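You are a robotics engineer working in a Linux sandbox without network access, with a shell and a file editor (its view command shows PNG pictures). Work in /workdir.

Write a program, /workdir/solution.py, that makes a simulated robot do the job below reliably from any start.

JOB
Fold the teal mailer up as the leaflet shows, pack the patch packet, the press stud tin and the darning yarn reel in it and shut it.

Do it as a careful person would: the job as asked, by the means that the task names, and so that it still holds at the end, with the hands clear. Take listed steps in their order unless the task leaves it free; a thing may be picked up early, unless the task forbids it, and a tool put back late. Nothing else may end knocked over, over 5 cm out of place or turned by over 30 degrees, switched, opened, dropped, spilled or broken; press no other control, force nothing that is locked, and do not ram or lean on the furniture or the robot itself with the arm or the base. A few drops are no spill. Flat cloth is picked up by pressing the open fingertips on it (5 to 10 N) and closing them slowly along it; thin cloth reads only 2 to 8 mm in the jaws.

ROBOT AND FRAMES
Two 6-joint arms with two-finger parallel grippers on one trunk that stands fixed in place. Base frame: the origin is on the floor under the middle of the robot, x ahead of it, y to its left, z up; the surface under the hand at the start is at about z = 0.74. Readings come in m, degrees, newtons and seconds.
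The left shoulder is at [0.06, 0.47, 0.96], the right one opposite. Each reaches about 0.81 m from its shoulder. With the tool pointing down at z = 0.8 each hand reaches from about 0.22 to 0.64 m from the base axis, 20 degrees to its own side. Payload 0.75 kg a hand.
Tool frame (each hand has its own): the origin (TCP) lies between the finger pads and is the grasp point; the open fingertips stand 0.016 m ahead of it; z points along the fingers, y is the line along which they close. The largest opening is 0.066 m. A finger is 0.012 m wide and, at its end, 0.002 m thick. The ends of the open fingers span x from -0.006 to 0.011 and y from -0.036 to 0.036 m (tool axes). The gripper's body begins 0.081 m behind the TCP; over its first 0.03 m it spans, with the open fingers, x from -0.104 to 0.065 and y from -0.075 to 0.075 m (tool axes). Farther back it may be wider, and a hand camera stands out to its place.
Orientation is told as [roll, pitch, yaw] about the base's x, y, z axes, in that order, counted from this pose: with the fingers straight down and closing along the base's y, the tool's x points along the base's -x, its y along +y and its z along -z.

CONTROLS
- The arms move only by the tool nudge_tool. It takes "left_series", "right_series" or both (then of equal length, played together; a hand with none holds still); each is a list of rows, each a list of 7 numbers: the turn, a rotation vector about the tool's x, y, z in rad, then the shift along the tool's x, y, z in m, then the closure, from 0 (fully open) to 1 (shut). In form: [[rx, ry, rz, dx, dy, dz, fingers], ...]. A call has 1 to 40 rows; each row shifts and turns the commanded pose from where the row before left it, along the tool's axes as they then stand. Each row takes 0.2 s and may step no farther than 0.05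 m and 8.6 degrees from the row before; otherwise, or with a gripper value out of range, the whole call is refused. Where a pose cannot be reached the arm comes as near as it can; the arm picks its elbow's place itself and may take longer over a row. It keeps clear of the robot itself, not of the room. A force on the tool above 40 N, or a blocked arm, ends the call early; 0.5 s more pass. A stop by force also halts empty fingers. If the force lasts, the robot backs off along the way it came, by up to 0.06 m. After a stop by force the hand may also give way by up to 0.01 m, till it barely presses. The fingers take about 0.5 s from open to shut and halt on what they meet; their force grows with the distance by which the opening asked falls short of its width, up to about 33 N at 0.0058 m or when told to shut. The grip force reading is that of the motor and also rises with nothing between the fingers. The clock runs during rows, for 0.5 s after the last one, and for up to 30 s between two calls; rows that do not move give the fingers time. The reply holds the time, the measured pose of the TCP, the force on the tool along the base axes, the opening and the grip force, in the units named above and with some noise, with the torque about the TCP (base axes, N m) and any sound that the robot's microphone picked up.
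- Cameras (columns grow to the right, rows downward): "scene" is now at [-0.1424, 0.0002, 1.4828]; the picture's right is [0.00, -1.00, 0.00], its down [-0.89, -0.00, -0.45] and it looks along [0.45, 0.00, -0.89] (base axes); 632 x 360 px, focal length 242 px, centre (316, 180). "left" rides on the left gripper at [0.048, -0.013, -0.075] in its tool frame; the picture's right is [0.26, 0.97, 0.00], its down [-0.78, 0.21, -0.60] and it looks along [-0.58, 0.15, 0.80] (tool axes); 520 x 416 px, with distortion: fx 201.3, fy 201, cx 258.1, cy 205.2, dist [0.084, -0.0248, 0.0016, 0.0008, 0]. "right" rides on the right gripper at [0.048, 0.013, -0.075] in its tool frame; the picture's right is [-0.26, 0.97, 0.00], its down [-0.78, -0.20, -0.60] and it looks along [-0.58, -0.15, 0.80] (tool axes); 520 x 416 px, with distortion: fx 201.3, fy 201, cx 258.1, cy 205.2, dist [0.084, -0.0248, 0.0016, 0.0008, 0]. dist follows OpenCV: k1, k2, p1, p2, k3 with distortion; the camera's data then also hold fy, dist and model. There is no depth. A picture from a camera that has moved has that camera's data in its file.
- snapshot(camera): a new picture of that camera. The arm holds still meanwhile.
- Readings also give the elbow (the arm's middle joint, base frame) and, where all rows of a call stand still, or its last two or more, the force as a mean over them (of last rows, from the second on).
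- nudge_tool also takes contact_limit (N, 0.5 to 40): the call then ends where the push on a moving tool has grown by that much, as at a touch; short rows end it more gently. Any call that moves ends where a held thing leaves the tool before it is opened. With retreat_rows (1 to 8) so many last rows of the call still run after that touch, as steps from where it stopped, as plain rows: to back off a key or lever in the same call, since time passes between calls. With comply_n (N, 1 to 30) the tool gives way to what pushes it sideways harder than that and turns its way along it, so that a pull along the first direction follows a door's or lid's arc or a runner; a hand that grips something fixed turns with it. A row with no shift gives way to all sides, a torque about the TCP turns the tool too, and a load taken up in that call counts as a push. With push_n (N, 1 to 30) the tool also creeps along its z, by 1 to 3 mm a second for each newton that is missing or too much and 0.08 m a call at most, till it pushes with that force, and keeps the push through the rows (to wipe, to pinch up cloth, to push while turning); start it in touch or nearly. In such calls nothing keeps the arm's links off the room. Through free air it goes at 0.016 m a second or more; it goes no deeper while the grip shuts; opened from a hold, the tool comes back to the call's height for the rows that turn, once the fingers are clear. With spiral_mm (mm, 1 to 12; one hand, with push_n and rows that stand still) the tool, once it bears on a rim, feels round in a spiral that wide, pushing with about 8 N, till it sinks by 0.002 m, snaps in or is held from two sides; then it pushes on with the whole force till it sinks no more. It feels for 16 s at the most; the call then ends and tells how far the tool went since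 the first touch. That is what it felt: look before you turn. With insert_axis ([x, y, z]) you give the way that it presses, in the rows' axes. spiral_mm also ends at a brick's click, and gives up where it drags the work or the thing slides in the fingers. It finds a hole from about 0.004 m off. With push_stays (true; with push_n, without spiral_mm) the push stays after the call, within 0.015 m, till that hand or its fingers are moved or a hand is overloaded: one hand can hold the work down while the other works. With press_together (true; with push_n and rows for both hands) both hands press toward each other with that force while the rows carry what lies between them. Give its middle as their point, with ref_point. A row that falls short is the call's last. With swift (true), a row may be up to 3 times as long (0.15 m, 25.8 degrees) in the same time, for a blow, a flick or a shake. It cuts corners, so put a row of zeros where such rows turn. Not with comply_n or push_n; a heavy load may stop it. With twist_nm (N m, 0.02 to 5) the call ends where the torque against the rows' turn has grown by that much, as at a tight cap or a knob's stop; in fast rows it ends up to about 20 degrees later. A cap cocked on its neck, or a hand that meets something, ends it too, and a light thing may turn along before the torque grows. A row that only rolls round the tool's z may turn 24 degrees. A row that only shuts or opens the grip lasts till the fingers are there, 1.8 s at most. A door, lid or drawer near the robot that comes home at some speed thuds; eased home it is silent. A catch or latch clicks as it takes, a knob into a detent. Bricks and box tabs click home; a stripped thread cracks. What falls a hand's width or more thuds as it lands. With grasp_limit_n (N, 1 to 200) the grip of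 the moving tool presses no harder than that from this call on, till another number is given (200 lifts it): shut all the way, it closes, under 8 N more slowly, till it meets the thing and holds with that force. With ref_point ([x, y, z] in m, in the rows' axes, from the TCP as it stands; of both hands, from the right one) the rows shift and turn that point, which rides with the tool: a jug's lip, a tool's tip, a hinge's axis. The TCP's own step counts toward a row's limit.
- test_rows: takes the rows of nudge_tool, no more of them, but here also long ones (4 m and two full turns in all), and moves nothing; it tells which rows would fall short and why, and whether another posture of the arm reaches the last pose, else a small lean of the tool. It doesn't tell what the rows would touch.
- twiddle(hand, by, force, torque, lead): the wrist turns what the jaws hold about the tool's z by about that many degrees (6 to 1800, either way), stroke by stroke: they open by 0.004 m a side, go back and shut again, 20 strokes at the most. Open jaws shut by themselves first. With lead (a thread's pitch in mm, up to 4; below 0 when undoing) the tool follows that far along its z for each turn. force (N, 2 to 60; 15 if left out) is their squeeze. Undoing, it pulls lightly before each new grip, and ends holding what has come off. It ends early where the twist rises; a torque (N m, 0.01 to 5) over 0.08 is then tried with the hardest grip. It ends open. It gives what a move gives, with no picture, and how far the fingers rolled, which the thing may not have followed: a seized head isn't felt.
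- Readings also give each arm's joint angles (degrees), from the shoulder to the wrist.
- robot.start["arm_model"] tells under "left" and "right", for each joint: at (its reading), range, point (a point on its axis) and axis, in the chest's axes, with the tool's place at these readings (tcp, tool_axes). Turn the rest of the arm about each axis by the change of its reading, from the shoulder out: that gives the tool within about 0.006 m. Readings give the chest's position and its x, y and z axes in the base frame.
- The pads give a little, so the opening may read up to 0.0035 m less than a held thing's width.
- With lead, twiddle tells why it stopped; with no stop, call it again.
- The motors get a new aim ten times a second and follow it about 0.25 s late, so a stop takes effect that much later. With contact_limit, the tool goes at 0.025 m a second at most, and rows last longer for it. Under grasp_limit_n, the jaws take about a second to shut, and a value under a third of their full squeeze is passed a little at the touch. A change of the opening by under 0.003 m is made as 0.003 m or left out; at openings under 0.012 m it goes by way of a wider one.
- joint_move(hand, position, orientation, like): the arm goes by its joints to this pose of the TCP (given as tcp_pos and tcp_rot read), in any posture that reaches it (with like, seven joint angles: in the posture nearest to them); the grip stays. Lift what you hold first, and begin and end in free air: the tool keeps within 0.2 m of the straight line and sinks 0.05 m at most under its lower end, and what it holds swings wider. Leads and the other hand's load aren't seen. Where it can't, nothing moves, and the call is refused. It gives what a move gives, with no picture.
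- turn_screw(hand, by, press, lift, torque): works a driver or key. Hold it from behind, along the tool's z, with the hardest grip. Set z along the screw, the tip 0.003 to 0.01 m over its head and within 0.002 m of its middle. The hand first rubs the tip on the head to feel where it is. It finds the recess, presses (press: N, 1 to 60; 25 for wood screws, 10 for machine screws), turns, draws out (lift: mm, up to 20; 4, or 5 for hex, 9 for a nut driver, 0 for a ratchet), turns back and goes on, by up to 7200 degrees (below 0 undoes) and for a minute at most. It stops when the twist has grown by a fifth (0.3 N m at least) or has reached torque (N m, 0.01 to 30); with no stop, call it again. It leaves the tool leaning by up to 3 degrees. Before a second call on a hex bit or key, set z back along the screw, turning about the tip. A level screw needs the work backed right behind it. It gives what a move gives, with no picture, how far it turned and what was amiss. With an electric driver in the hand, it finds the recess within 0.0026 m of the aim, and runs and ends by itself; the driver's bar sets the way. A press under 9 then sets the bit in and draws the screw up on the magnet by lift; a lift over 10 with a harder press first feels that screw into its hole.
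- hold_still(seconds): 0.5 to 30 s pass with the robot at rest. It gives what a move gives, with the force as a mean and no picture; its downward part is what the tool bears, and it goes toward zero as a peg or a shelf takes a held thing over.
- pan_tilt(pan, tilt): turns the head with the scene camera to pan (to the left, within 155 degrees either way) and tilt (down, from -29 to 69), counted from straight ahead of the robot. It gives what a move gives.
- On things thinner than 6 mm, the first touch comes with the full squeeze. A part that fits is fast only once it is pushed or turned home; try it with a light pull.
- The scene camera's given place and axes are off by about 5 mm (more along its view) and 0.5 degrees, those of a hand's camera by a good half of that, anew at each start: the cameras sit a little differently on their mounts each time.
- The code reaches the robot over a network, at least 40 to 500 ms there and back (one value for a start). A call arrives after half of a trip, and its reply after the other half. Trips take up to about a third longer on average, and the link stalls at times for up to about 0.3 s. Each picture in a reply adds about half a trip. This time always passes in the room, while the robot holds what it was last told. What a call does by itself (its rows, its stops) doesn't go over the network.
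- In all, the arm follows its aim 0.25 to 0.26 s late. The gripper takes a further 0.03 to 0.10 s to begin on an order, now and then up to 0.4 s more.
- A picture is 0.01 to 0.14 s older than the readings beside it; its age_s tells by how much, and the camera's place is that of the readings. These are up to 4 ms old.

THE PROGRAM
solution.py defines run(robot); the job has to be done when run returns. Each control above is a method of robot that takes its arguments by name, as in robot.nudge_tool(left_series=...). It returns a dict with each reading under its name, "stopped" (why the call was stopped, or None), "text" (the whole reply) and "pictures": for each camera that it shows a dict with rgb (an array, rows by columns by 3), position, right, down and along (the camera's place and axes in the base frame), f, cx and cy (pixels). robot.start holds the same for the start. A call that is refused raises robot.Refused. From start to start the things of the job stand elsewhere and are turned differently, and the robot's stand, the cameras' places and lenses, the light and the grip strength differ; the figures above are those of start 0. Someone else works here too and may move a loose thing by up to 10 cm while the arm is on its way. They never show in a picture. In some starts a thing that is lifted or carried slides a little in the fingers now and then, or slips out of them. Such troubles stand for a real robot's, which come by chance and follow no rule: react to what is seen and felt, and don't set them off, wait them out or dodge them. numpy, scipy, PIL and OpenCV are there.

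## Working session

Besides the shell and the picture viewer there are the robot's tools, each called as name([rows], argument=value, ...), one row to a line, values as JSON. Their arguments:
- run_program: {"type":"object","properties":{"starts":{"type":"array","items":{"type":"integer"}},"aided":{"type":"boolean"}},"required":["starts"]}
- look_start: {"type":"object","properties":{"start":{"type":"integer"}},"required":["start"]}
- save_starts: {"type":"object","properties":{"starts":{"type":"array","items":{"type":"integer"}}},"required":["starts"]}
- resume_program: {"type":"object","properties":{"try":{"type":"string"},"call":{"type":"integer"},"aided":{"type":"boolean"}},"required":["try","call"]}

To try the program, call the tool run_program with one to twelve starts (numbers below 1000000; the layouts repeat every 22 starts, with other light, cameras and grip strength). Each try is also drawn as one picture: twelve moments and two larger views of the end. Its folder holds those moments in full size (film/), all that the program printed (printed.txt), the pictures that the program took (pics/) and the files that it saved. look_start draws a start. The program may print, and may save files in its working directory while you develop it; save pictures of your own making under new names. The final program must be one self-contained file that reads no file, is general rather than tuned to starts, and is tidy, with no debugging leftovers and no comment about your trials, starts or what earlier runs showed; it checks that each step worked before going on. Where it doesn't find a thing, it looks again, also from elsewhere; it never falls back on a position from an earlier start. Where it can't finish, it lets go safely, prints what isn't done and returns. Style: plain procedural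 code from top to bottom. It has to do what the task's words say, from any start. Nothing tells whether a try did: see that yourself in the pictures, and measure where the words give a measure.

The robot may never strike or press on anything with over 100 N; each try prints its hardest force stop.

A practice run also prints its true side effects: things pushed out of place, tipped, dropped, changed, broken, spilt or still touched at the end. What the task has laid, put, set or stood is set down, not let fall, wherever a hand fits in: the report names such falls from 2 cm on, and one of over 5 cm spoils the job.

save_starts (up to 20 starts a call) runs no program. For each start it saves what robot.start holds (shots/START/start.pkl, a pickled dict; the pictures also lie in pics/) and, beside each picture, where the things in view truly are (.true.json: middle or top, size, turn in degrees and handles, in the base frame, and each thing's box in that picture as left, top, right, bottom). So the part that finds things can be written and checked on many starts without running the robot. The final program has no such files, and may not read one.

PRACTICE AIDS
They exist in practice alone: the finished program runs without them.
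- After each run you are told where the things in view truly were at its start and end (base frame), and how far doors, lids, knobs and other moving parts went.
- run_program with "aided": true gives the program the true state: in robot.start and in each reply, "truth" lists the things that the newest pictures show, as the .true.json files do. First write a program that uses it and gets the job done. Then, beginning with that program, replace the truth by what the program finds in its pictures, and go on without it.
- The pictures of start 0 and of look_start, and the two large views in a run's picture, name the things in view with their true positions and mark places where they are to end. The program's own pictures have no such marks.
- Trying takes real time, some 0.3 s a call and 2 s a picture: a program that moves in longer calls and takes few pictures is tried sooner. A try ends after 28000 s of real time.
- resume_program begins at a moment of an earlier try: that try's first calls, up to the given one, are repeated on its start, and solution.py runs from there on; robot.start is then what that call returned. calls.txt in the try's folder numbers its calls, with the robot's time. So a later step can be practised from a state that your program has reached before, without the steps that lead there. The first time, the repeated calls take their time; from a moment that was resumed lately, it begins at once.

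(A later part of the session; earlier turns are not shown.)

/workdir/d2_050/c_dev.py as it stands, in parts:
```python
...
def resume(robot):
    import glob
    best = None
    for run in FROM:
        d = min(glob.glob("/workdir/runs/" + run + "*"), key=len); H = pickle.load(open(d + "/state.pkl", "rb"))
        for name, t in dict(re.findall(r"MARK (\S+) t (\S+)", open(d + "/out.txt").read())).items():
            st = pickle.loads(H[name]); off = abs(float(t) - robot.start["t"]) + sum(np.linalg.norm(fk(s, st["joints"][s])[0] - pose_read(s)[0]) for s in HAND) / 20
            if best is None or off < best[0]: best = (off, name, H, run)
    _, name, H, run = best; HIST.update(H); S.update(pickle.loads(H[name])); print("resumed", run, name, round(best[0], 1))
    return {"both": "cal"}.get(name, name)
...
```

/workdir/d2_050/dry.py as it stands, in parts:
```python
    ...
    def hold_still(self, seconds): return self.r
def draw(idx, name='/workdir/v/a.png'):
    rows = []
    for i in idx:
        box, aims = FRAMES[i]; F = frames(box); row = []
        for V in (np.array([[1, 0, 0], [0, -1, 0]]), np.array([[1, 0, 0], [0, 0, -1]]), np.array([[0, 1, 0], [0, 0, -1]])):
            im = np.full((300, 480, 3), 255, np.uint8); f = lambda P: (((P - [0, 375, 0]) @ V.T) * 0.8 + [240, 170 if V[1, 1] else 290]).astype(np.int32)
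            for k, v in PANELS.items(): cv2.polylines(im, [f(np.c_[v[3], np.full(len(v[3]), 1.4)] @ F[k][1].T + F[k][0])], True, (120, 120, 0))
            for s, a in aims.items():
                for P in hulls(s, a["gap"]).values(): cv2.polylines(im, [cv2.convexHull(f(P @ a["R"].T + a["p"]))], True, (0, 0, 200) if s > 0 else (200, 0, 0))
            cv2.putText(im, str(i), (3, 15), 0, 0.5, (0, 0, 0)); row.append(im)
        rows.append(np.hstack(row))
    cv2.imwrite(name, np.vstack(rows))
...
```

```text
truly, at the start (base frame, m): teal mailer middle [0.335, 0.022, 0.741], turned -109.0 degrees; patch packet middle [0.462, 0.277, 0.749], turned -20.0 degrees; teal mailer inside top [0.338, 0.021, 0.743], turned -109.0 degrees; press stud tin middle [0.37, -0.267, 0.75], turned -89.0 degrees; darning yarn reel middle [0.539, -0.222, 0.755], turned -57.0 degrees; teal mailer right back ear middle [0.374, -0.112, 0.741], turned to 0.0 degrees (shut 90.0, open 0.0); teal mailer right lid wing middle [0.457, -0.13, 0.741], turned to 0.0 degrees (shut 90.0, open 0.0); teal mailer right inner wall middle [0.273, -0.154, 0.741], turned to 0.0 degrees (shut 90.0, open 0.0); teal mailer right wall top middle [0.284, -0.124, 0.741], turned to 0.0 degrees (shut 90.0, open 0.0); teal mailer right outer wall middle [0.294, -0.094, 0.741], turned to -0.0 degrees (shut 90.0, open 0.0); teal mailer left outer wall middle [0.375, 0.138, 0.741], turned to -0.0 degrees (shut 90.0, open 0.0); teal mailer left front ear middle [0.295, 0.156, 0.741], turned to -0.0 degrees (shut 90.0, open 0.0); teal mailer left wall top middle [0.386, 0.168, 0.741], turned to 0.0 degrees (shut 90.0, open 0.0); teal mailer front wall middle [0.257, 0.049, 0.741], turned to 0.0 degrees (shut 90.0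, open 0.0); teal mailer left inner wall middle [0.396, 0.198, 0.741], turned to 0.0 degrees (shut 90.0, open 0.0); teal mailer left back ear middle [0.449, 0.102, 0.741], turned to 0.0 degrees (shut 90.0, open 0.0)
truly, at the end (base frame, m): teal mailer left wall top middle [0.376, 0.093, 0.799], turned to 93.7 degrees (shut 90.0, open 0.0); teal mailer right wall top middle [0.373, -0.087, 0.799], turned to 94.6 degrees (shut 90.0, open 0.0); teal mailer left outer wall middle [0.376, 0.097, 0.771], turned to 89.5 degrees (shut 90.0, open 0.0); teal mailer right outer wall middle [0.373, -0.09, 0.771], turned to 89.5 degrees (shut 90.0, open 0.0); teal mailer left inner wall middle [0.376, 0.09, 0.771], turned to 85.6 degrees (shut 90.0, open 0.0); teal mailer lid middle [0.375, 0.003, 0.797], turned to 91.5 degrees (shut 90.0, open 0.0); teal mailer front wall middle [0.32, 0.004, 0.77], turned to 89.3 degrees (shut 90.0, open 0.0); teal mailer tuck flap middle [0.323, 0.004, 0.769], turned to 88.1 degrees (shut 90.0, open 0.0)
truly, parts that move: teal mailer right back ear turns from 90 (shut) to 0 (open) degrees: 0 at the start, -13 to 162.4 on the way, 89.5 at the end; teal mailer right lid wing turns from 90 (shut) to 0 (open) degrees: 0 at the start, 0 to 160.7 on the way, 93.5 at the end; teal mailer right inner wall turns from 90 (shut) to 0 (open) degrees: 0 at the start, 0 to 108.1 on the way, 84.7 at the end; teal mailer right wall top turns from 90 (shut) to 0 (open) degrees: 0 at the start, 0 to 98.3 on the way, 94.6 at the end; teal mailer right outer wall turns from 90 (shut) to 0 (open) degrees: -0 at the start, -1.2 to 90.3 on the way, 89.5 at the end; teal mailer left outer wall turns from 90 (shut) to 0 (open) degrees: -0 at the start, -1.2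 to 90.3 on the way, 89.5 at the end; teal mailer left front ear turns from 90 (shut) to 0 (open) degrees: -0 at the start, -0 to 164.9 on the way, 89.5 at the end; teal mailer left wall top turns from 90 (shut) to 0 (open) degrees: 0 at the start, 0 to 98.7 on the way, 93.7 at the end
The mailer is folded, packed and shut.

start 30: the program ran to its end; ended at 661 s after 329 calls; force stops 0; side effects: none; picture: runs/050_start30/film.png
truly, at the start (base frame, m): teal mailer middle [0.389, -0.011, 0.741], turned -52.0 degrees; patch packet middle [0.399, 0.347, 0.749], turned -22.0 degrees; teal mailer inside top [0.392, -0.009, 0.743], turned -52.0 degrees; press stud tin middle [0.29, -0.32, 0.75], turned -102.0 degrees; darning yarn reel middle [0.448, -0.245, 0.755], turned -93.0 degrees; teal mailer right front ear middle [0.393, -0.151, 0.741], turned to -0.0 degrees (shut 90.0, open 0.0); teal mailer right inner wall middle [0.503, -0.159, 0.741], turned to 0.0 degrees (shut 90.0, open 0.0); teal mailer right wall top middle [0.483, -0.134, 0.741], turned to 0.0 degrees (shut 90.0, open 0.0); teal mailer right outer wall middle [0.463, -0.108, 0.741], turned to -0.0 degrees (shut 90.0, open 0.0); teal mailer left back ear middle [0.384, 0.129, 0.741], turned to 0.0 degrees (shut 90.0, open 0.0); teal mailer left outer wall middle [0.314, 0.086, 0.741], turned to -0.0 degrees (shut 90.0, open 0.0); teal mailer left wall top middle [0.294, 0.111, 0.741], turned to 0.0 degrees (shut 90.0, open 0.0); teal mailer left inner wall middle [0.275, 0.137, 0.741], turned to 0.0 degrees (shut 90.0, open 0.0); teal mailer left lid wing middle [0.456, 0.171, 0.741], turned to 0.0 degrees (shut 90.0, open 0.0); teal mailer left front ear middle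 [0.255, 0.029, 0.741], turned to -0.0 degrees (shut 90.0, open 0.0); teal mailer back wall middle [0.454, 0.04, 0.741], turned to -0.0 degrees (shut 90.0, open 0.0)
truly, at the end (base frame, m): teal mailer left wall top middle [0.379, 0.095, 0.799], turned to 92.1 degrees (shut 90.0, open 0.0); teal mailer right wall top middle [0.367, -0.085, 0.799], turned to 93.6 degrees (shut 90.0, open 0.0); teal mailer left outer wall middle [0.379, 0.098, 0.771], turned to 89.5 degrees (shut 90.0, open 0.0); teal mailer left inner wall middle [0.379, 0.091, 0.771], turned to 87.2 degrees (shut 90.0, open 0.0); teal mailer right outer wall middle [0.367, -0.088, 0.771], turned to 89.5 degrees (shut 90.0, open 0.0); teal mailer right inner wall middle [0.367, -0.081, 0.771], turned to 85.7 degrees (shut 90.0, open 0.0); teal mailer right lid wing middle [0.368, -0.076, 0.776], turned to 93.9 degrees (shut 90.0, open 0.0); teal mailer lid middle [0.373, 0.005, 0.797], turned to 91.5 degrees (shut 90.0, open 0.0); teal mailer front wall middle [0.319, 0.008, 0.77], turned to 89.3 degrees (shut 90.0, open 0.0); teal mailer tuck flap middle [0.322, 0.008, 0.769], turned to 88.1 degrees (shut 90.0, open 0.0)
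truly, parts that move: teal mailer right front ear turns from 90 (shut) to 0 (open) degrees: -0 at the start, -1.5 to 166.7 on the way, 89.5 at the end; teal mailer right inner wall turns from 90 (shut) to 0 (open) degrees: 0 at the start, 0 to 109.7 on the way, 85.7 at the end; teal mailer right wall top turns from 90 (shut) to 0 (open) degrees: 0 at the start, 0 to 98.3 on the way, 93.6 at the end; teal mailer right outer wall turns from 90 (shut) to 0 (open) degrees: -0 at the start, -1.3 to 90.3 on the way, 89.5 at the end; teal mailer left back ear turns from 90 (shut) to 0 (open) degrees: 0 at the start, -29.4 to 166.8 on the way, 89.5 at the end; teal mailer left outer wall turns from 90 (shut) to 0 (open) degrees: -0 at the start, -1.3 to 90.3 on the way, 89.5 at the end; teal mailer left wall top turns from 90 (shut) to 0 (open) degrees: 0 at the start, 0 to 98.8 on the way, 92.1 at the end; teal mailer left inner wall turns from 90 (shut) to 0 (open) degrees: 0 at the start, 0 to 107.5 on the way, 87.2 at the end
The mailer is folded, packed and shut.

start 31: the program ran to its end; ended at 681 s after 338 calls; force stops 0; side effects: none; picture: runs/050_start31/film.png
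truly, at the start (base frame, m): teal mailer middle [0.392, -0.013, 0.741], turned -88.0 degrees; patch packet middle [0.471, 0.255, 0.749], turned 14.0 degrees; teal mailer inside top [0.396, -0.013, 0.743], turned -88.0 degrees; press stud tin middle [0.294, -0.229, 0.75], turned -127.0 degrees; darning yarn reel middle [0.562, -0.241, 0.755], turned -114.0 degrees; teal mailer left front ear middle [0.307, 0.098, 0.741], turned to -0.0 degrees (shut 90.0, open 0.0); teal mailer left outer wall middle [0.388, 0.109, 0.741], turned to -0.0 degrees (shut 90.0, open 0.0); teal mailer left wall top middle [0.387, 0.141, 0.741], turned to 0.0 degrees (shut 90.0, open 0.0); teal mailer left inner wall middle [0.386, 0.173, 0.741], turned to 0.0 degrees (shut 90.0, open 0.0); teal mailer right inner wall middle [0.398, -0.2, 0.741], turned to 0.0 degrees (shut 90.0, open 0.0); teal mailer right wall top middle [0.397, -0.168, 0.741], turned to 0.0 degrees (shut 90.0, open 0.0); teal mailer front wall middle [0.309, -0.016, 0.741], turned to 0.0 degrees (shut 90.0, open 0.0); teal mailer left back ear middle [0.47, 0.103, 0.741], turned to 0.0 degrees (shut 90.0, open 0.0); teal mailer right outer wall middle [0.396, -0.136, 0.741], turned to -0.0 degrees (shut 90.0, open 0.0); teal mailer right back ear middle [0.477, -0.124, 0.741], turned to 0.0 degrees (shut 90.0, open 0.0); teal mailer back wall middle [0.475, -0.011, 0.741], turned to -0.0 degrees (shut 90.0, open 0.0)
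truly, at the end (base frame, m): teal mailer right wall top middle [0.378, -0.088, 0.799], turned to 94.5 degrees (shut 90.0, open 0.0); teal mailer left wall top middle [0.39, 0.092, 0.799], turned to 92.8 degrees (shut 90.0, open 0.0); teal mailer right outer wall middle [0.378, -0.091, 0.771], turned to 89.5 degrees (shut 90.0, open 0.0); teal mailer left outer wall middle [0.39, 0.096, 0.771], turned to 89.5 degrees (shut 90.0, open 0.0); teal mailer right inner wall middle [0.379, -0.084, 0.77], turned to 84.8 degrees (shut 90.0, open 0.0); teal mailer right lid wing middle [0.38, -0.078, 0.776], turned to 93.9 degrees (shut 90.0, open 0.0); teal mailer left inner wall middle [0.389, 0.088, 0.771], turned to 86.5 degrees (shut 90.0, open 0.0); teal mailer lid middle [0.385, 0.002, 0.797], turned to 91.4 degrees (shut 90.0, open 0.0); teal mailer front wall middle [0.33, 0.006, 0.77], turned to 89.3 degrees (shut 90.0, open 0.0); teal mailer tuck flap middle [0.333, 0.005, 0.769], turned to 88.1 degrees (shut 90.0, open 0.0)
truly, parts that move: teal mailer left front ear turns from 90 (shut) to 0 (open) degrees: -0 at the start, -0 to 161.9 on the way, 89.5 at the end; teal mailer left outer wall turns from 90 (shut) to 0 (open) degrees: -0 at the start, -1.2 to 90.2 on the way, 89.5 at the end; teal mailer left wall top turns from 90 (shut) to 0 (open) degrees: 0 at the start, 0 to 98.8 on the way, 92.8 at the end; teal mailer left inner wall turns from 90 (shut) to 0 (open) degrees: 0 at the start, 0 to 107.5 on the way, 86.5 at the end; teal mailer right inner wall turns from 90 (shut) to 0 (open) degrees: 0 at the start, 0 to 109.9 on the way, 84.8 at the end; teal mailer right wall top turns from 90 (shut) to 0 (open) degrees: 0 at the start, 0 to 98.5 on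 the way, 94.5 at the end; teal mailer front wall turns from 90 (shut) to 0 (open) degrees: 0 at the start, -4.6 to 90.6 on the way, 89.3 at the end; teal mailer left back ear turns from 90 (shut) to 0 (open) degrees: 0 at the start, -27.8 to 162.5 on the way, 89.5 at the end
The mailer is folded, packed and shut.

start 33: the program ran to its end; ended at 702 s after 399 calls; force stops 2, the hardest at 42 N; side effects: none; picture: runs/050_start33/film.png
truly, at the start (base frame, m): teal mailer middle [0.352, -0.044, 0.741], turned -81.0 degrees; patch packet middle [0.424, 0.344, 0.749], turned 31.0 degrees; teal mailer inside top [0.356, -0.043, 0.743], turned -81.0 degrees; press stud tin middle [0.365, -0.337, 0.75], turned -115.0 degrees; darning yarn reel middle [0.434, -0.323, 0.755], turned -104.0 degrees; teal mailer left outer wall middle [0.333, 0.077, 0.741], turned to -0.0 degrees (shut 90.0, open 0.0); teal mailer left wall top middle [0.328, 0.109, 0.741], turned to 0.0 degrees (shut 90.0, open 0.0); teal mailer left back ear middle [0.415, 0.081, 0.741], turned to 0.0 degrees (shut 90.0, open 0.0); teal mailer left inner wall middle [0.324, 0.141, 0.741], turned to 0.0 degrees (shut 90.0, open 0.0); teal mailer left front ear middle [0.254, 0.056, 0.741], turned to -0.0 degrees (shut 90.0, open 0.0); teal mailer back wall middle [0.434, -0.031, 0.741], turned to -0.0 degrees (shut 90.0, open 0.0); teal mailer front wall middle [0.27, -0.056, 0.741], turned to 0.0 degrees (shut 90.0, open 0.0); teal mailer left lid wing middle [0.499, 0.083, 0.741], turned to 0.0 degrees (shut 90.0, open 0.0); teal mailer lid middle [0.514, -0.019, 0.741], turned to -0.0 degrees (shut 90.0, open 0.0); teal mailer right front ear middle [0.288, -0.168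, 0.741], turned to -0.0 degrees (shut 90.0, open 0.0); teal mailer right outer wall middle [0.37, -0.165, 0.741], turned to -0.0 degrees (shut 90.0, open 0.0)
truly, at the end (base frame, m): teal mailer middle [0.335, 0.056, 0.741], turned -100.0 degrees; patch packet middle [0.36, 0.106, 0.752], turned 173.0 degrees; teal mailer inside top [0.339, 0.056, 0.743], turned -100.0 degrees; press stud tin middle [0.356, 0.017, 0.753], turned 38.0 degrees; darning yarn reel middle [0.323, 0.058, 0.758], turned 39.0 degrees; teal mailer left lid wing middle [0.38, 0.129, 0.852], turned to 96.0 degrees (shut 90.0, open 0.0); teal mailer left wall top middle [0.351, 0.145, 0.799], turned to 93.3 degrees (shut 90.0, open 0.0); teal mailer tuck flap middle [0.365, 0.051, 0.919], turned to 51.6 degrees (shut 90.0, open 0.0); teal mailer left outer wall middle [0.352, 0.148, 0.771], turned to 89.5 degrees (shut 90.0, open 0.0); teal mailer left inner wall middle [0.351, 0.141, 0.771], turned to 86.0 degrees (shut 90.0, open 0.0); teal mailer lid middle [0.386, 0.047, 0.852], turned to 1.1 degrees (shut 90.0, open 0.0); teal mailer right lid wing middle [0.351, -0.029, 0.852], turned to 91.8 degrees (shut 90.0, open 0.0); teal mailer front wall middle [0.282, 0.066, 0.77], turned to 90.2 degrees (shut 90.0, open 0.0); teal mailer right wall top middle [0.319, -0.032, 0.799], turned to 93.1 degrees (shut 90.0, open 0.0); teal mailer back wall middle [0.388, 0.047, 0.771], turned to 90.4 degrees (shut 90.0, open 0.0); teal mailer right outer wall middle [0.318, -0.036, 0.771], turned to 89.5 degrees (shut 90.0, open 0.0)
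truly, parts that move: teal mailer left outer wall turns from 90 (shut) to 0 (open) degrees: -0 at the start, -1.2 to 90.5 on the way, 89.5 at the end; teal mailer left wall top turns from 90 (shut) to 0 (open) degrees: 0 at the start, -0.1 to 98.8 on the way, 93.3 at the end; teal mailer left back ear turns from 90 (shut) to 0 (open) degrees: 0 at the start, -28.6 to 162.5 on the way, 89.5 at the end; teal mailer left inner wall turns from 90 (shut) to 0 (open) degrees: 0 at the start, 0 to 110.1 on the way, 86 at the end; teal mailer left front ear turns from 90 (shut) to 0 (open) degrees: -0 at the start, -0 to 162.7 on the way, 89.5 at the end; teal mailer back wall turns from 90 (shut) to 0 (open) degrees: -0 at the start, -0.7 to 140.5 on the way, 90.4 at the end; teal mailer front wall turns from 90 (shut) to 0 (open) degrees: 0 at the start, -3.8 to 91 on the way, 90.2 at the end; teal mailer left lid wing turns from 90 (shut) to 0 (open) degrees: 0 at the start, 0 to 166.7 on the way, 96 at the end
Trouble: the tuck flap is caught on the front wall
Trouble: a move was cut short
Trouble: a move was cut short
Trouble: a move was cut short
Not done: shut the lid

start 34: the program ran to its end; ended at 628 s after 327 calls; force stops 0; side effects: none; picture: runs/050_start34/film.png
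truly, at the start (base frame, m): teal mailer middle [0.357, 0.033, 0.741], turned -119.0 degrees; patch packet middle [0.408, 0.314, 0.749], turned -27.0 degrees; teal mailer inside top [0.36, 0.031, 0.743], turned -119.0 degrees; press stud tin middle [0.411, -0.224, 0.75], turned -56.0 degrees; darning yarn reel middle [0.496, -0.321, 0.755], turned -125.0 degrees; teal mailer left front ear middle [0.34, 0.172, 0.741], turned to -0.0 degrees (shut 90.0, open 0.0); teal mailer left outer wall middle [0.416, 0.14, 0.741], turned to -0.0 degrees (shut 90.0, open 0.0); teal mailer left wall top middle [0.431, 0.168, 0.741], turned to 0.0 degrees (shut 90.0, open 0.0); teal mailer left inner wall middle [0.447, 0.196, 0.741], turned to 0.0 degrees (shut 90.0, open 0.0); teal mailer left back ear middle [0.483, 0.093, 0.741], turned to 0.0 degrees (shut 90.0, open 0.0); teal mailer front wall middle [0.284, 0.072, 0.741], turned to 0.0 degrees (shut 90.0, open 0.0); teal mailer right back ear middle [0.374, -0.106, 0.741], turned to 0.0 degrees (shut 90.0, open 0.0); teal mailer right lid wing middle [0.452, -0.137, 0.741], turned to 0.0 degrees (shut 90.0, open 0.0); teal mailer right inner wall middle [0.267, -0.131, 0.741], turned to 0.0 degrees (shut 90.0, open 0.0); teal mailer right wall top middle [0.282, -0.103, 0.741], turned to 0.0 degrees (shut 90.0, open 0.0); teal mailer back wall middle [0.43, -0.007, 0.741], turned to -0.0 degrees (shut 90.0, open 0.0)
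truly, at the end (base frame, m): teal mailer right wall top middle [0.371, -0.095, 0.799], turned to 92.8 degrees (shut 90.0, open 0.0); teal mailer left wall top middle [0.375, 0.085, 0.799], turned to 92.2 degrees (shut 90.0, open 0.0); teal mailer right outer wall middle [0.371, -0.099, 0.771], turned to 89.5 degrees (shut 90.0, open 0.0); teal mailer right lid wing middle [0.372, -0.085, 0.776], turned to 95.9 degrees (shut 90.0, open 0.0); teal mailer left outer wall middle [0.375, 0.088, 0.771], turned to 89.5 degrees (shut 90.0, open 0.0); teal mailer left inner wall middle [0.375, 0.081, 0.771], turned to 87.1 degrees (shut 90.0, open 0.0); teal mailer lid middle [0.373, -0.005, 0.797], turned to 91.5 degrees (shut 90.0, open 0.0); teal mailer front wall middle [0.318, -0.004, 0.77], turned to 89.3 degrees (shut 90.0, open 0.0); teal mailer tuck flap middle [0.322, -0.004, 0.769], turned to 88.1 degrees (shut 90.0, open 0.0)
truly, parts that move: teal mailer left front ear turns from 90 (shut) to 0 (open) degrees: -0 at the start, -0 to 167 on the way, 89.5 at the end; teal mailer left outer wall turns from 90 (shut) to 0 (open) degrees: -0 at the start, -1.3 to 90.4 on the way, 89.5 at the end; teal mailer left wall top turns from 90 (shut) to 0 (open) degrees: 0 at the start, 0 to 98.7 on the way, 92.2 at the end; teal mailer left inner wall turns from 90 (shut) to 0 (open) degrees: 0 at the start, 0 to 107.5 on the way, 87.1 at the end; teal mailer left back ear turns from 90 (shut) to 0 (open) degrees: 0 at the start, -30.7 to 165 on the way, 89.5 at the end; teal mailer front wall turns from 90 (shut) to 0 (open) degrees: 0 at the start, -3.6 to 90.6 on the way, 89.3 at the end; teal mailer right back ear turns from 90 (shut) to 0 (open) degrees: 0 at the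 start, -14.6 to 166 on the way, 89.5 at the end; teal mailer right lid wing turns from 90 (shut) to 0 (open) degrees: 0 at the start, -0.1 to 165.2 on the way, 95.9 at the end
The mailer is folded, packed and shut.

start 38: the program ran to its end; ended at 722 s after 356 calls; force stops 0; side effects: none; picture: runs/050_start38/film.png
truly, at the start (base frame, m): teal mailer middle [0.339, 0.02, 0.741], turned -108.0 degrees; patch packet middle [0.384, 0.327, 0.749], turned 25.0 degrees; teal mailer inside top [0.343, 0.019, 0.743], turned -108.0 degrees; press stud tin middle [0.373, -0.279, 0.75], turned -112.0 degrees; darning yarn reel middle [0.561, -0.272, 0.755], turned -58.0 degrees; teal mailer left front ear middle [0.296, 0.153, 0.741], turned to -0.0 degrees (shut 90.0, open 0.0); teal mailer left outer wall middle [0.377, 0.136, 0.741], turned to -0.0 degrees (shut 90.0, open 0.0); teal mailer left wall top middle [0.387, 0.167, 0.741], turned to 0.0 degrees (shut 90.0, open 0.0); teal mailer left inner wall middle [0.397, 0.197, 0.741], turned to 0.0 degrees (shut 90.0, open 0.0); teal mailer front wall middle [0.26, 0.046, 0.741], turned to 0.0 degrees (shut 90.0, open 0.0); teal mailer left back ear middle [0.452, 0.103, 0.741], turned to 0.0 degrees (shut 90.0, open 0.0); teal mailer right wall top middle [0.291, -0.127, 0.741], turned to 0.0 degrees (shut 90.0, open 0.0); teal mailer right inner wall middle [0.281, -0.157, 0.741], turned to 0.0 degrees (shut 90.0, open 0.0); teal mailer right outer wall middle [0.301, -0.096, 0.741], turned to -0.0 degrees (shut 90.0, open 0.0); teal mailer right back ear middle [0.381, -0.113, 0.741], turned to 0.0 degrees (shut 90.0, open 0.0); teal mailer back wall middle [0.418, -0.006,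 0.741], turned to -0.0 degrees (shut 90.0, open 0.0)
truly, at the end (base frame, m): teal mailer right wall top middle [0.365, -0.094, 0.8], turned to 89.0 degrees (shut 90.0, open 0.0); teal mailer left wall top middle [0.385, 0.085, 0.8], turned to 89.7 degrees (shut 90.0, open 0.0); teal mailer right outer wall middle [0.364, -0.098, 0.771], turned to 89.5 degrees (shut 90.0, open 0.0); teal mailer right lid wing middle [0.367, -0.084, 0.776], turned to 95.8 degrees (shut 90.0, open 0.0); teal mailer left outer wall middle [0.385, 0.088, 0.771], turned to 89.5 degrees (shut 90.0, open 0.0); teal mailer left inner wall middle [0.385, 0.081, 0.771], turned to 89.6 degrees (shut 90.0, open 0.0); teal mailer lid middle [0.375, -0.005, 0.797], turned to 91.5 degrees (shut 90.0, open 0.0); teal mailer front wall middle [0.321, 0.001, 0.77], turned to 89.3 degrees (shut 90.0, open 0.0); teal mailer tuck flap middle [0.324, 0.001, 0.769], turned to 88.1 degrees (shut 90.0, open 0.0)
truly, parts that move: teal mailer left front ear turns from 90 (shut) to 0 (open) degrees: -0 at the start, -0 to 165 on the way, 89.5 at the end; teal mailer left outer wall turns from 90 (shut) to 0 (open) degrees: -0 at the start, -1.3 to 90.2 on the way, 89.5 at the end; teal mailer left wall top turns from 90 (shut) to 0 (open) degrees: 0 at the start, 0 to 98.7 on the way, 89.7 at the end; teal mailer left inner wall turns from 90 (shut) to 0 (open) degrees: 0 at the start, 0 to 110 on the way, 89.6 at the end; teal mailer front wall turns from 90 (shut) to 0 (open) degrees: 0 at the start, -3.4 to 91.3 on the way, 89.3 at the end; teal mailer left back ear turns from 90 (shut) to 0 (open) degrees: 0 at the start, -31.1 to 161.3 on the way, 89.5 at the end; teal mailer right wall top turns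 from 90 (shut) to 0 (open) degrees: 0 at the start, 0 to 98.4 on the way, 89 at the end; teal mailer right inner wall turns from 90 (shut) to 0 (open) degrees: 0 at the start, 0 to 109.4 on the way, 90.3 at the end
Trouble: the tuck flap is caught on the front wall
The mailer is folded, packed and shut.

start 40: the program ran to its end; ended at 706 s after 327 calls; force stops 0; side effects: none; picture: runs/050_start40/film.png
truly, at the start (base frame, m): teal mailer middle [0.342, -0.061, 0.741], turned -64.0 degrees; patch packet middle [0.413, 0.261, 0.749], turned 28.0 degrees; teal mailer inside top [0.345, -0.059, 0.743], turned -64.0 degrees; press stud tin middle [0.337, -0.313, 0.75], turned -102.0 degrees; darning yarn reel middle [0.446, -0.328, 0.755], turned -97.0 degrees; teal mailer right inner wall middle [0.424, -0.228, 0.741], turned to 0.0 degrees (shut 90.0, open 0.0); teal mailer right wall top middle [0.41, -0.2, 0.741], turned to 0.0 degrees (shut 90.0, open 0.0); teal mailer right outer wall middle [0.396, -0.171, 0.741], turned to -0.0 degrees (shut 90.0, open 0.0); teal mailer left outer wall middle [0.288, 0.049, 0.741], turned to -0.0 degrees (shut 90.0, open 0.0); teal mailer right front ear middle [0.318, -0.199, 0.741], turned to -0.0 degrees (shut 90.0, open 0.0); teal mailer left wall top middle [0.273, 0.078, 0.741], turned to 0.0 degrees (shut 90.0, open 0.0); teal mailer left front ear middle [0.218, 0.005, 0.741], turned to -0.0 degrees (shut 90.0, open 0.0); teal mailer left inner wall middle [0.259, 0.107, 0.741], turned to 0.0 degrees (shut 90.0, open 0.0); teal mailer left back ear middle [0.365, 0.077, 0.741], turned to 0.0 degrees (shut 90.0, open 0.0); teal mailer right back ear middle [0.465, -0.127, 0.741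], turned to 0.0 degrees (shut 90.0, open 0.0); teal mailer front wall middle [0.267, -0.097, 0.741], turned to 0.0 degrees (shut 90.0, open 0.0)
truly, at the end (base frame, m): teal mailer left wall top middle [0.38, 0.093, 0.799], turned to 92.8 degrees (shut 90.0, open 0.0); teal mailer right wall top middle [0.375, -0.087, 0.8], turned to 87.8 degrees (shut 90.0, open 0.0); teal mailer left outer wall middle [0.38, 0.096, 0.771], turned to 89.5 degrees (shut 90.0, open 0.0); teal mailer right outer wall middle [0.375, -0.091, 0.771], turned to 89.5 degrees (shut 90.0, open 0.0); teal mailer left inner wall middle [0.38, 0.089, 0.771], turned to 86.5 degrees (shut 90.0, open 0.0); teal mailer right lid wing middle [0.376, -0.077, 0.776], turned to 96.6 degrees (shut 90.0, open 0.0); teal mailer lid middle [0.378, 0.003, 0.797], turned to 91.5 degrees (shut 90.0, open 0.0); teal mailer front wall middle [0.323, 0.004, 0.77], turned to 89.3 degrees (shut 90.0, open 0.0); teal mailer tuck flap middle [0.326, 0.004, 0.769], turned to 88.1 degrees (shut 90.0, open 0.0)
truly, parts that move: teal mailer right inner wall turns from 90 (shut) to 0 (open) degrees: 0 at the start, 0 to 109.5 on the way, 91.5 at the end; teal mailer right wall top turns from 90 (shut) to 0 (open) degrees: 0 at the start, 0 to 98.3 on the way, 87.8 at the end; teal mailer right outer wall turns from 90 (shut) to 0 (open) degrees: -0 at the start, -1.2 to 90.3 on the way, 89.5 at the end; teal mailer left outer wall turns from 90 (shut) to 0 (open) degrees: -0 at the start, -1.2 to 90.4 on the way, 89.5 at the end; teal mailer right front ear turns from 90 (shut) to 0 (open) degrees: -0 at the start, -1 to 164.1 on the way, 89.5 at the end; teal mailer left wall top turns from 90 (shut) to 0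 (open) degrees: 0 at the start, 0 to 98.7 on the way, 92.8 at the end; teal mailer left front ear turns from 90 (shut) to 0 (open) degrees: -0 at the start, -0 to 165.3 on the way, 89.5 at the end; teal mailer left inner wall turns from 90 (shut) to 0 (open) degrees: 0 at the start, 0 to 108 on the way, 86.5 at the end
The mailer is folded, packed and shut.

start 41: the program ran to its end; ended at 640 s after 323 calls; force stops 0; side effects: none; picture: runs/050_start41/film.png
truly, at the start (base frame, m): teal mailer middle [0.324, 0.015, 0.741], turned -100.0 degrees; patch packet middle [0.342, 0.33, 0.749], turned -9.0 degrees; teal mailer inside top [0.328, 0.014, 0.743], turned -100.0 degrees; press stud tin middle [0.439, -0.206, 0.75], turned -56.0 degrees; darning yarn reel middle [0.512, -0.198, 0.755], turned -82.0 degrees; teal mailer left wall top middle [0.351, 0.167, 0.741], turned to 0.0 degrees (shut 90.0, open 0.0); teal mailer left inner wall middle [0.356, 0.198, 0.741], turned to 0.0 degrees (shut 90.0, open 0.0); teal mailer left outer wall middle [0.345, 0.135, 0.741], turned to -0.0 degrees (shut 90.0, open 0.0); teal mailer left back ear middle [0.424, 0.113, 0.741], turned to 0.0 degrees (shut 90.0, open 0.0); teal mailer right lid wing middle [0.469, -0.115, 0.741], turned to 0.0 degrees (shut 90.0, open 0.0); teal mailer right back ear middle [0.385, -0.111, 0.741], turned to 0.0 degrees (shut 90.0, open 0.0); teal mailer left front ear middle [0.263, 0.141, 0.741], turned to -0.0 degrees (shut 90.0, open 0.0); teal mailer right inner wall middle [0.292, -0.169, 0.741], turned to 0.0 degrees (shut 90.0, open 0.0); teal mailer left lid wing middle [0.505, 0.088, 0.741], turned to 0.0 degrees (shut 90.0, open 0.0); teal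 mailer right wall top middle [0.298, -0.138, 0.741], turned to 0.0 degrees (shut 90.0, open 0.0); teal mailer right outer wall middle [0.303, -0.106, 0.741], turned to -0.0 degrees (shut 90.0, open 0.0)
truly, at the end (base frame, m): teal mailer left wall top middle [0.39, 0.088, 0.8], turned to 90.0 degrees (shut 90.0, open 0.0); teal mailer right wall top middle [0.37, -0.092, 0.799], turned to 92.3 degrees (shut 90.0, open 0.0); teal mailer left outer wall middle [0.39, 0.091, 0.771], turned to 89.5 degrees (shut 90.0, open 0.0); teal mailer right outer wall middle [0.37, -0.095, 0.771], turned to 89.5 degrees (shut 90.0, open 0.0); teal mailer left inner wall middle [0.39, 0.084, 0.771], turned to 89.3 degrees (shut 90.0, open 0.0); teal mailer right lid wing middle [0.372, -0.082, 0.776], turned to 93.8 degrees (shut 90.0, open 0.0); teal mailer lid middle [0.381, -0.002, 0.797], turned to 91.5 degrees (shut 90.0, open 0.0); teal mailer front wall middle [0.326, 0.004, 0.77], turned to 89.3 degrees (shut 90.0, open 0.0); teal mailer tuck flap middle [0.329, 0.004, 0.769], turned to 88.1 degrees (shut 90.0, open 0.0)
truly, parts that move: teal mailer left wall top turns from 90 (shut) to 0 (open) degrees: 0 at the start, 0 to 98.8 on the way, 90 at the end; teal mailer left inner wall turns from 90 (shut) to 0 (open) degrees: 0 at the start, 0 to 107.8 on the way, 89.3 at the end; teal mailer left outer wall turns from 90 (shut) to 0 (open) degrees: -0 at the start, -1.2 to 90.3 on the way, 89.5 at the end; teal mailer left back ear turns from 90 (shut) to 0 (open) degrees: 0 at the start, -27.8 to 162.1 on the way, 89.5 at the end; teal mailer right lid wing turns from 90 (shut) to 0 (open) degrees: 0 at the start, 0 to 162.2 on the way, 93.8 at the end; teal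 mailer right back ear turns from 90 (shut) to 0 (open) degrees: 0 at the start, -12.8 to 161.4 on the way, 89.5 at the end; teal mailer left front ear turns from 90 (shut) to 0 (open) degrees: -0 at the start, -0 to 162 on the way, 89.5 at the end; teal mailer right inner wall turns from 90 (shut) to 0 (open) degrees: 0 at the start, 0 to 108.7 on the way, 87 at the end
The mailer is folded, packed and shut.

start 43: the program ran to its end; ended at 638 s after 344 calls; force stops 0; side effects: none; picture: runs/050_start43/film.png
truly, at the start (base frame, m): teal mailer middle [0.339, 0.014, 0.741], turned -68.0 degrees; patch packet middle [0.41, 0.305, 0.749], turned -28.0 degrees; teal mailer inside top [0.343, 0.015, 0.743], turned -68.0 degrees; press stud tin middle [0.464, -0.217, 0.75], turned -58.0 degrees; darning yarn reel middle [0.53, -0.328, 0.755], turned -57.0 degrees; teal mailer right front ear middle [0.307, -0.123, 0.741], turned to -0.0 degrees (shut 90.0, open 0.0); teal mailer right wall top middle [0.398, -0.13, 0.741], turned to 0.0 degrees (shut 90.0, open 0.0); teal mailer right outer wall middle [0.386, -0.1, 0.741], turned to -0.0 degrees (shut 90.0, open 0.0); teal mailer right inner wall middle [0.41, -0.159, 0.741], turned to 0.0 degrees (shut 90.0, open 0.0); teal mailer left outer wall middle [0.293, 0.127, 0.741], turned to -0.0 degrees (shut 90.0, open 0.0); teal mailer left front ear middle [0.221, 0.088, 0.741], turned to -0.0 degrees (shut 90.0, open 0.0); teal mailer left wall top middle [0.281, 0.157, 0.741], turned to 0.0 degrees (shut 90.0, open 0.0); teal mailer left inner wall middle [0.269, 0.186, 0.741], turned to 0.0 degrees (shut 90.0, open 0.0); teal mailer front wall middle [0.263, -0.018, 0.741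], turned to 0.0 degrees (shut 90.0, open 0.0); teal mailer left back ear middle [0.372, 0.15, 0.741], turned to 0.0 degrees (shut 90.0, open 0.0); teal mailer right back ear middle [0.458, -0.061, 0.741], turned to 0.0 degrees (shut 90.0, open 0.0)
truly, at the end (base frame, m): teal mailer right wall top middle [0.369, -0.09, 0.799], turned to 92.5 degrees (shut 90.0, open 0.0); teal mailer left wall top middle [0.375, 0.091, 0.8], turned to 89.0 degrees (shut 90.0, open 0.0); teal mailer right outer wall middle [0.369, -0.093, 0.771], turned to 89.5 degrees (shut 90.0, open 0.0); teal mailer left outer wall middle [0.375, 0.094, 0.771], turned to 89.5 degrees (shut 90.0, open 0.0); teal mailer right lid wing middle [0.37, -0.079, 0.776], turned to 96.8 degrees (shut 90.0, open 0.0); teal mailer left inner wall middle [0.375, 0.087, 0.771], turned to 90.3 degrees (shut 90.0, open 0.0); teal mailer lid middle [0.372, 0.0, 0.797], turned to 91.5 degrees (shut 90.0, open 0.0); teal mailer front wall middle [0.318, 0.002, 0.77], turned to 89.3 degrees (shut 90.0, open 0.0); teal mailer tuck flap middle [0.321, 0.002, 0.769], turned to 88.1 degrees (shut 90.0, open 0.0)
truly, parts that move: teal mailer right front ear turns from 90 (shut) to 0 (open) degrees: -0 at the start, -1.4 to 161.1 on the way, 89.5 at the end; teal mailer right wall top turns from 90 (shut) to 0 (open) degrees: 0 at the start, 0 to 96.9 on the way, 92.5 at the end; teal mailer right outer wall turns from 90 (shut) to 0 (open) degrees: -0 at the start, -1.2 to 90.1 on the way, 89.5 at the end; teal mailer right inner wall turns from 90 (shut) to 0 (open) degrees: 0 at the start, 0 to 109.8 on the way, 86.8 at the end; teal mailer left outer wall turns from 90 (shut) to 0 (open) degrees: -0 at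 the start, -1.2 to 90.2 on the way, 89.5 at the end; teal mailer left front ear turns from 90 (shut) to 0 (open) degrees: -0 at the start, -0 to 160.8 on the way, 89.5 at the end; teal mailer left wall top turns from 90 (shut) to 0 (open) degrees: 0 at the start, 0 to 98.5 on the way, 89 at the end; teal mailer left inner wall turns from 90 (shut) to 0 (open) degrees: 0 at the start, 0 to 107.5 on the way, 90.3 at the end
The mailer is folded, packed and shut.
```

```bash
cd /workdir; cp final.py final_050.py; tail -95 runs/050_start33/calls.txt | cut -c1-150 | awk '{printf "%s | ", $0} NR%2==0{print ""}' | sed 's/  */ /g'; ls runs/050_start33/pics | grep png | tail -42 | tr '\n' ' '; ls runs/050_start33/film
```

```text
305 569.2 s nudge_tool | 306 570.3 s nudge_tool | 
307 571.3 s joint_move | 308 573.0 s nudge_tool | 
309 573.9 s nudge_tool | 310 575.2 s nudge_tool | 
311 581.1 s nudge_tool | 312 582.1 s joint_move | 
313 583.8 s nudge_tool | 314 584.8 s nudge_tool | 
315 586.1 s nudge_tool | 316 591.6 s nudge_tool | 
317 591.8 s snapshot | 318 592.2 s snapshot | 
319 592.5 s snapshot | 320 593.4 s snapshot | 
321 593.8 s snapshot | 322 594.1 s snapshot | 
323 594.9 s snapshot | 324 600.0 s nudge_tool | 
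325 601.7 s nudge_tool | 326 605.8 s nudge_tool | 
327 606.8 s joint_move | 328 607.7 s joint_move | 
329 609.4 s nudge_tool | 330 610.4 s nudge_tool | 
331 611.7 s nudge_tool | 332 618.6 s nudge_tool | 
333 619.6 s joint_move | 334 621.3 s nudge_tool | 
335 622.3 s nudge_tool | 336 623.6 s nudge_tool | 
337 628.9 s nudge_tool | 338 629.2 s snapshot | 
339 629.5 s snapshot | 340 629.9 s snapshot | 
341 630.8 s snapshot | 342 631.2 s snapshot | 
343 631.5 s snapshot | 344 632.4 s snapshot | 
345 634.3 s nudge_tool | 346 638.0 s nudge_tool | 
347 638.2 s snapshot | 348 638.6 s snapshot | 
349 640.0 s nudge_tool | 350 640.2 s snapshot | 
351 640.6 s snapshot | 352 642.0 s nudge_tool | 
353 642.3 s snapshot | 354 642.6 s snapshot | 
355 644.1 s nudge_tool | 356 645.4 s nudge_tool | 
357 646.5 s nudge_tool | 358 647.4 s joint_move | 
359 648.3 s joint_move | 360 650.0 s nudge_tool | 
361 651.0 s nudge_tool | 362 652.5 s nudge_tool | 
363 658.5 s nudge_tool | 364 659.5 s joint_move | 
365 661.3 s nudge_tool | 366 662.2 s nudge_tool | 
367 663.5 s nudge_tool | 368 665.7 s nudge_tool | 
369 665.9 s snapshot | 370 666.2 s snapshot | 
371 666.6 s snapshot | 372 667.4 s snapshot | 
373 667.8 s snapshot | 374 668.1 s snapshot | 
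375 669.0 s snapshot | 376 670.7 s nudge_tool | 
377 674.5 s nudge_tool | 378 674.7 s snapshot | 
379 675.0 s snapshot | 380 676.7 s nudge_tool | 
381 676.9 s snapshot | 382 677.3 s snapshot | 
383 679.0 s nudge_tool | 384 679.2 s snapshot | 
385 679.5 s snapshot | 386 681.0 s nudge_tool | 
387 682.3 s nudge_tool | 388 683.4 s nudge_tool | 
389 684.4 s joint_move | 390 685.3 s joint_move | 
391 686.8 s nudge_tool | 392 687.7 s nudge_tool | 
393 689.0 s nudge_tool | 394 691.2 s nudge_tool | 
395 692.1 s joint_move | 396 693.8 s nudge_tool | 
397 694.8 s nudge_tool | 398 696.1 s nudge_tool | 
399 701.5 s nudge_tool | 308_right.png 309_scene.png 313_scene.png 314_left.png 317_scene.png 318_left.png 323_scene.png 324_left.png 325_right.png 341_scene.png 342_left.png 343_right.png 344_scene.png 345_left.png 346_right.png 347_scene.png 363_scene.png 364_left.png 365_right.png 366_scene.png 367_left.png 368_right.png 369_scene.png 372_scene.png 373_left.png 375_scene.png 376_left.png 378_scene.png 379_left.png 394_scene.png 395_left.png 396_right.png 397_scene.png 398_left.png 399_right.png 400_scene.png 403_scene.png 404_right.png 406_scene.png 407_right.png 409_scene.png 410_right.png 00_0s.png
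01_115s.png
02_264s.png
03_350s.png
04_405s.png
05_476s.png
06_529s.png
07_629s.png
08_632s.png
09_642s.png
10_675s.png
11_702s.png
```

```bash
cd /workdir && cat > pv.py <<'E'
# python3 pv.py RUN picno... [c=] -> v/a.png (scene pictures are cropped to the work area and enlarged)
import sys,glob,cv2,numpy as np
d=glob.glob('/workdir/runs/'+sys.argv[1])[0]; c=4; ims=[]
for a in sys.argv[2:]:
    if a.startswith('c='): c=int(a[2:]); continue
    f=glob.glob(d+'/pics/%03d_*.png'%int(a))[0]; im=cv2.imread(f)
    im=cv2.resize(im[110:270,216:416],(400,320),interpolation=cv2.INTER_CUBIC) if 'scene' in f else cv2.resize(im[::-1,::-1],(400,320))
    cv2.putText(im,f.split('/')[-1][:-4],(4,16),0,0.55,(0,255,255),1); ims.append(im)
while len(ims)%c: ims.append(0*ims[0])
cv2.imwrite('/workdir/v/a.png',np.vstack([np.hstack(ims[i:i+c]) for i in range(0,len(ims),c)]))
E
python3 pv.py 050_start33 317 323 324 341 347 363 372 375 378 379 394 409; sed -n 296,306p runs/050_start33/calls.txt | tr '\n' '|'
```

```text
296 549.6 s nudge_tool|297 553.3 s hold_still|298 555.4 s nudge_tool|299 557.6 s nudge_tool|300 557.8 s snapshot|301 558.2 s snapshot|302 558.5 s snapshot|303 560.9 s nudge_tool|304 567.9 s nudge_tool|305 569.2 s nudge_tool|306 570.3 s nudge_tool|
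```

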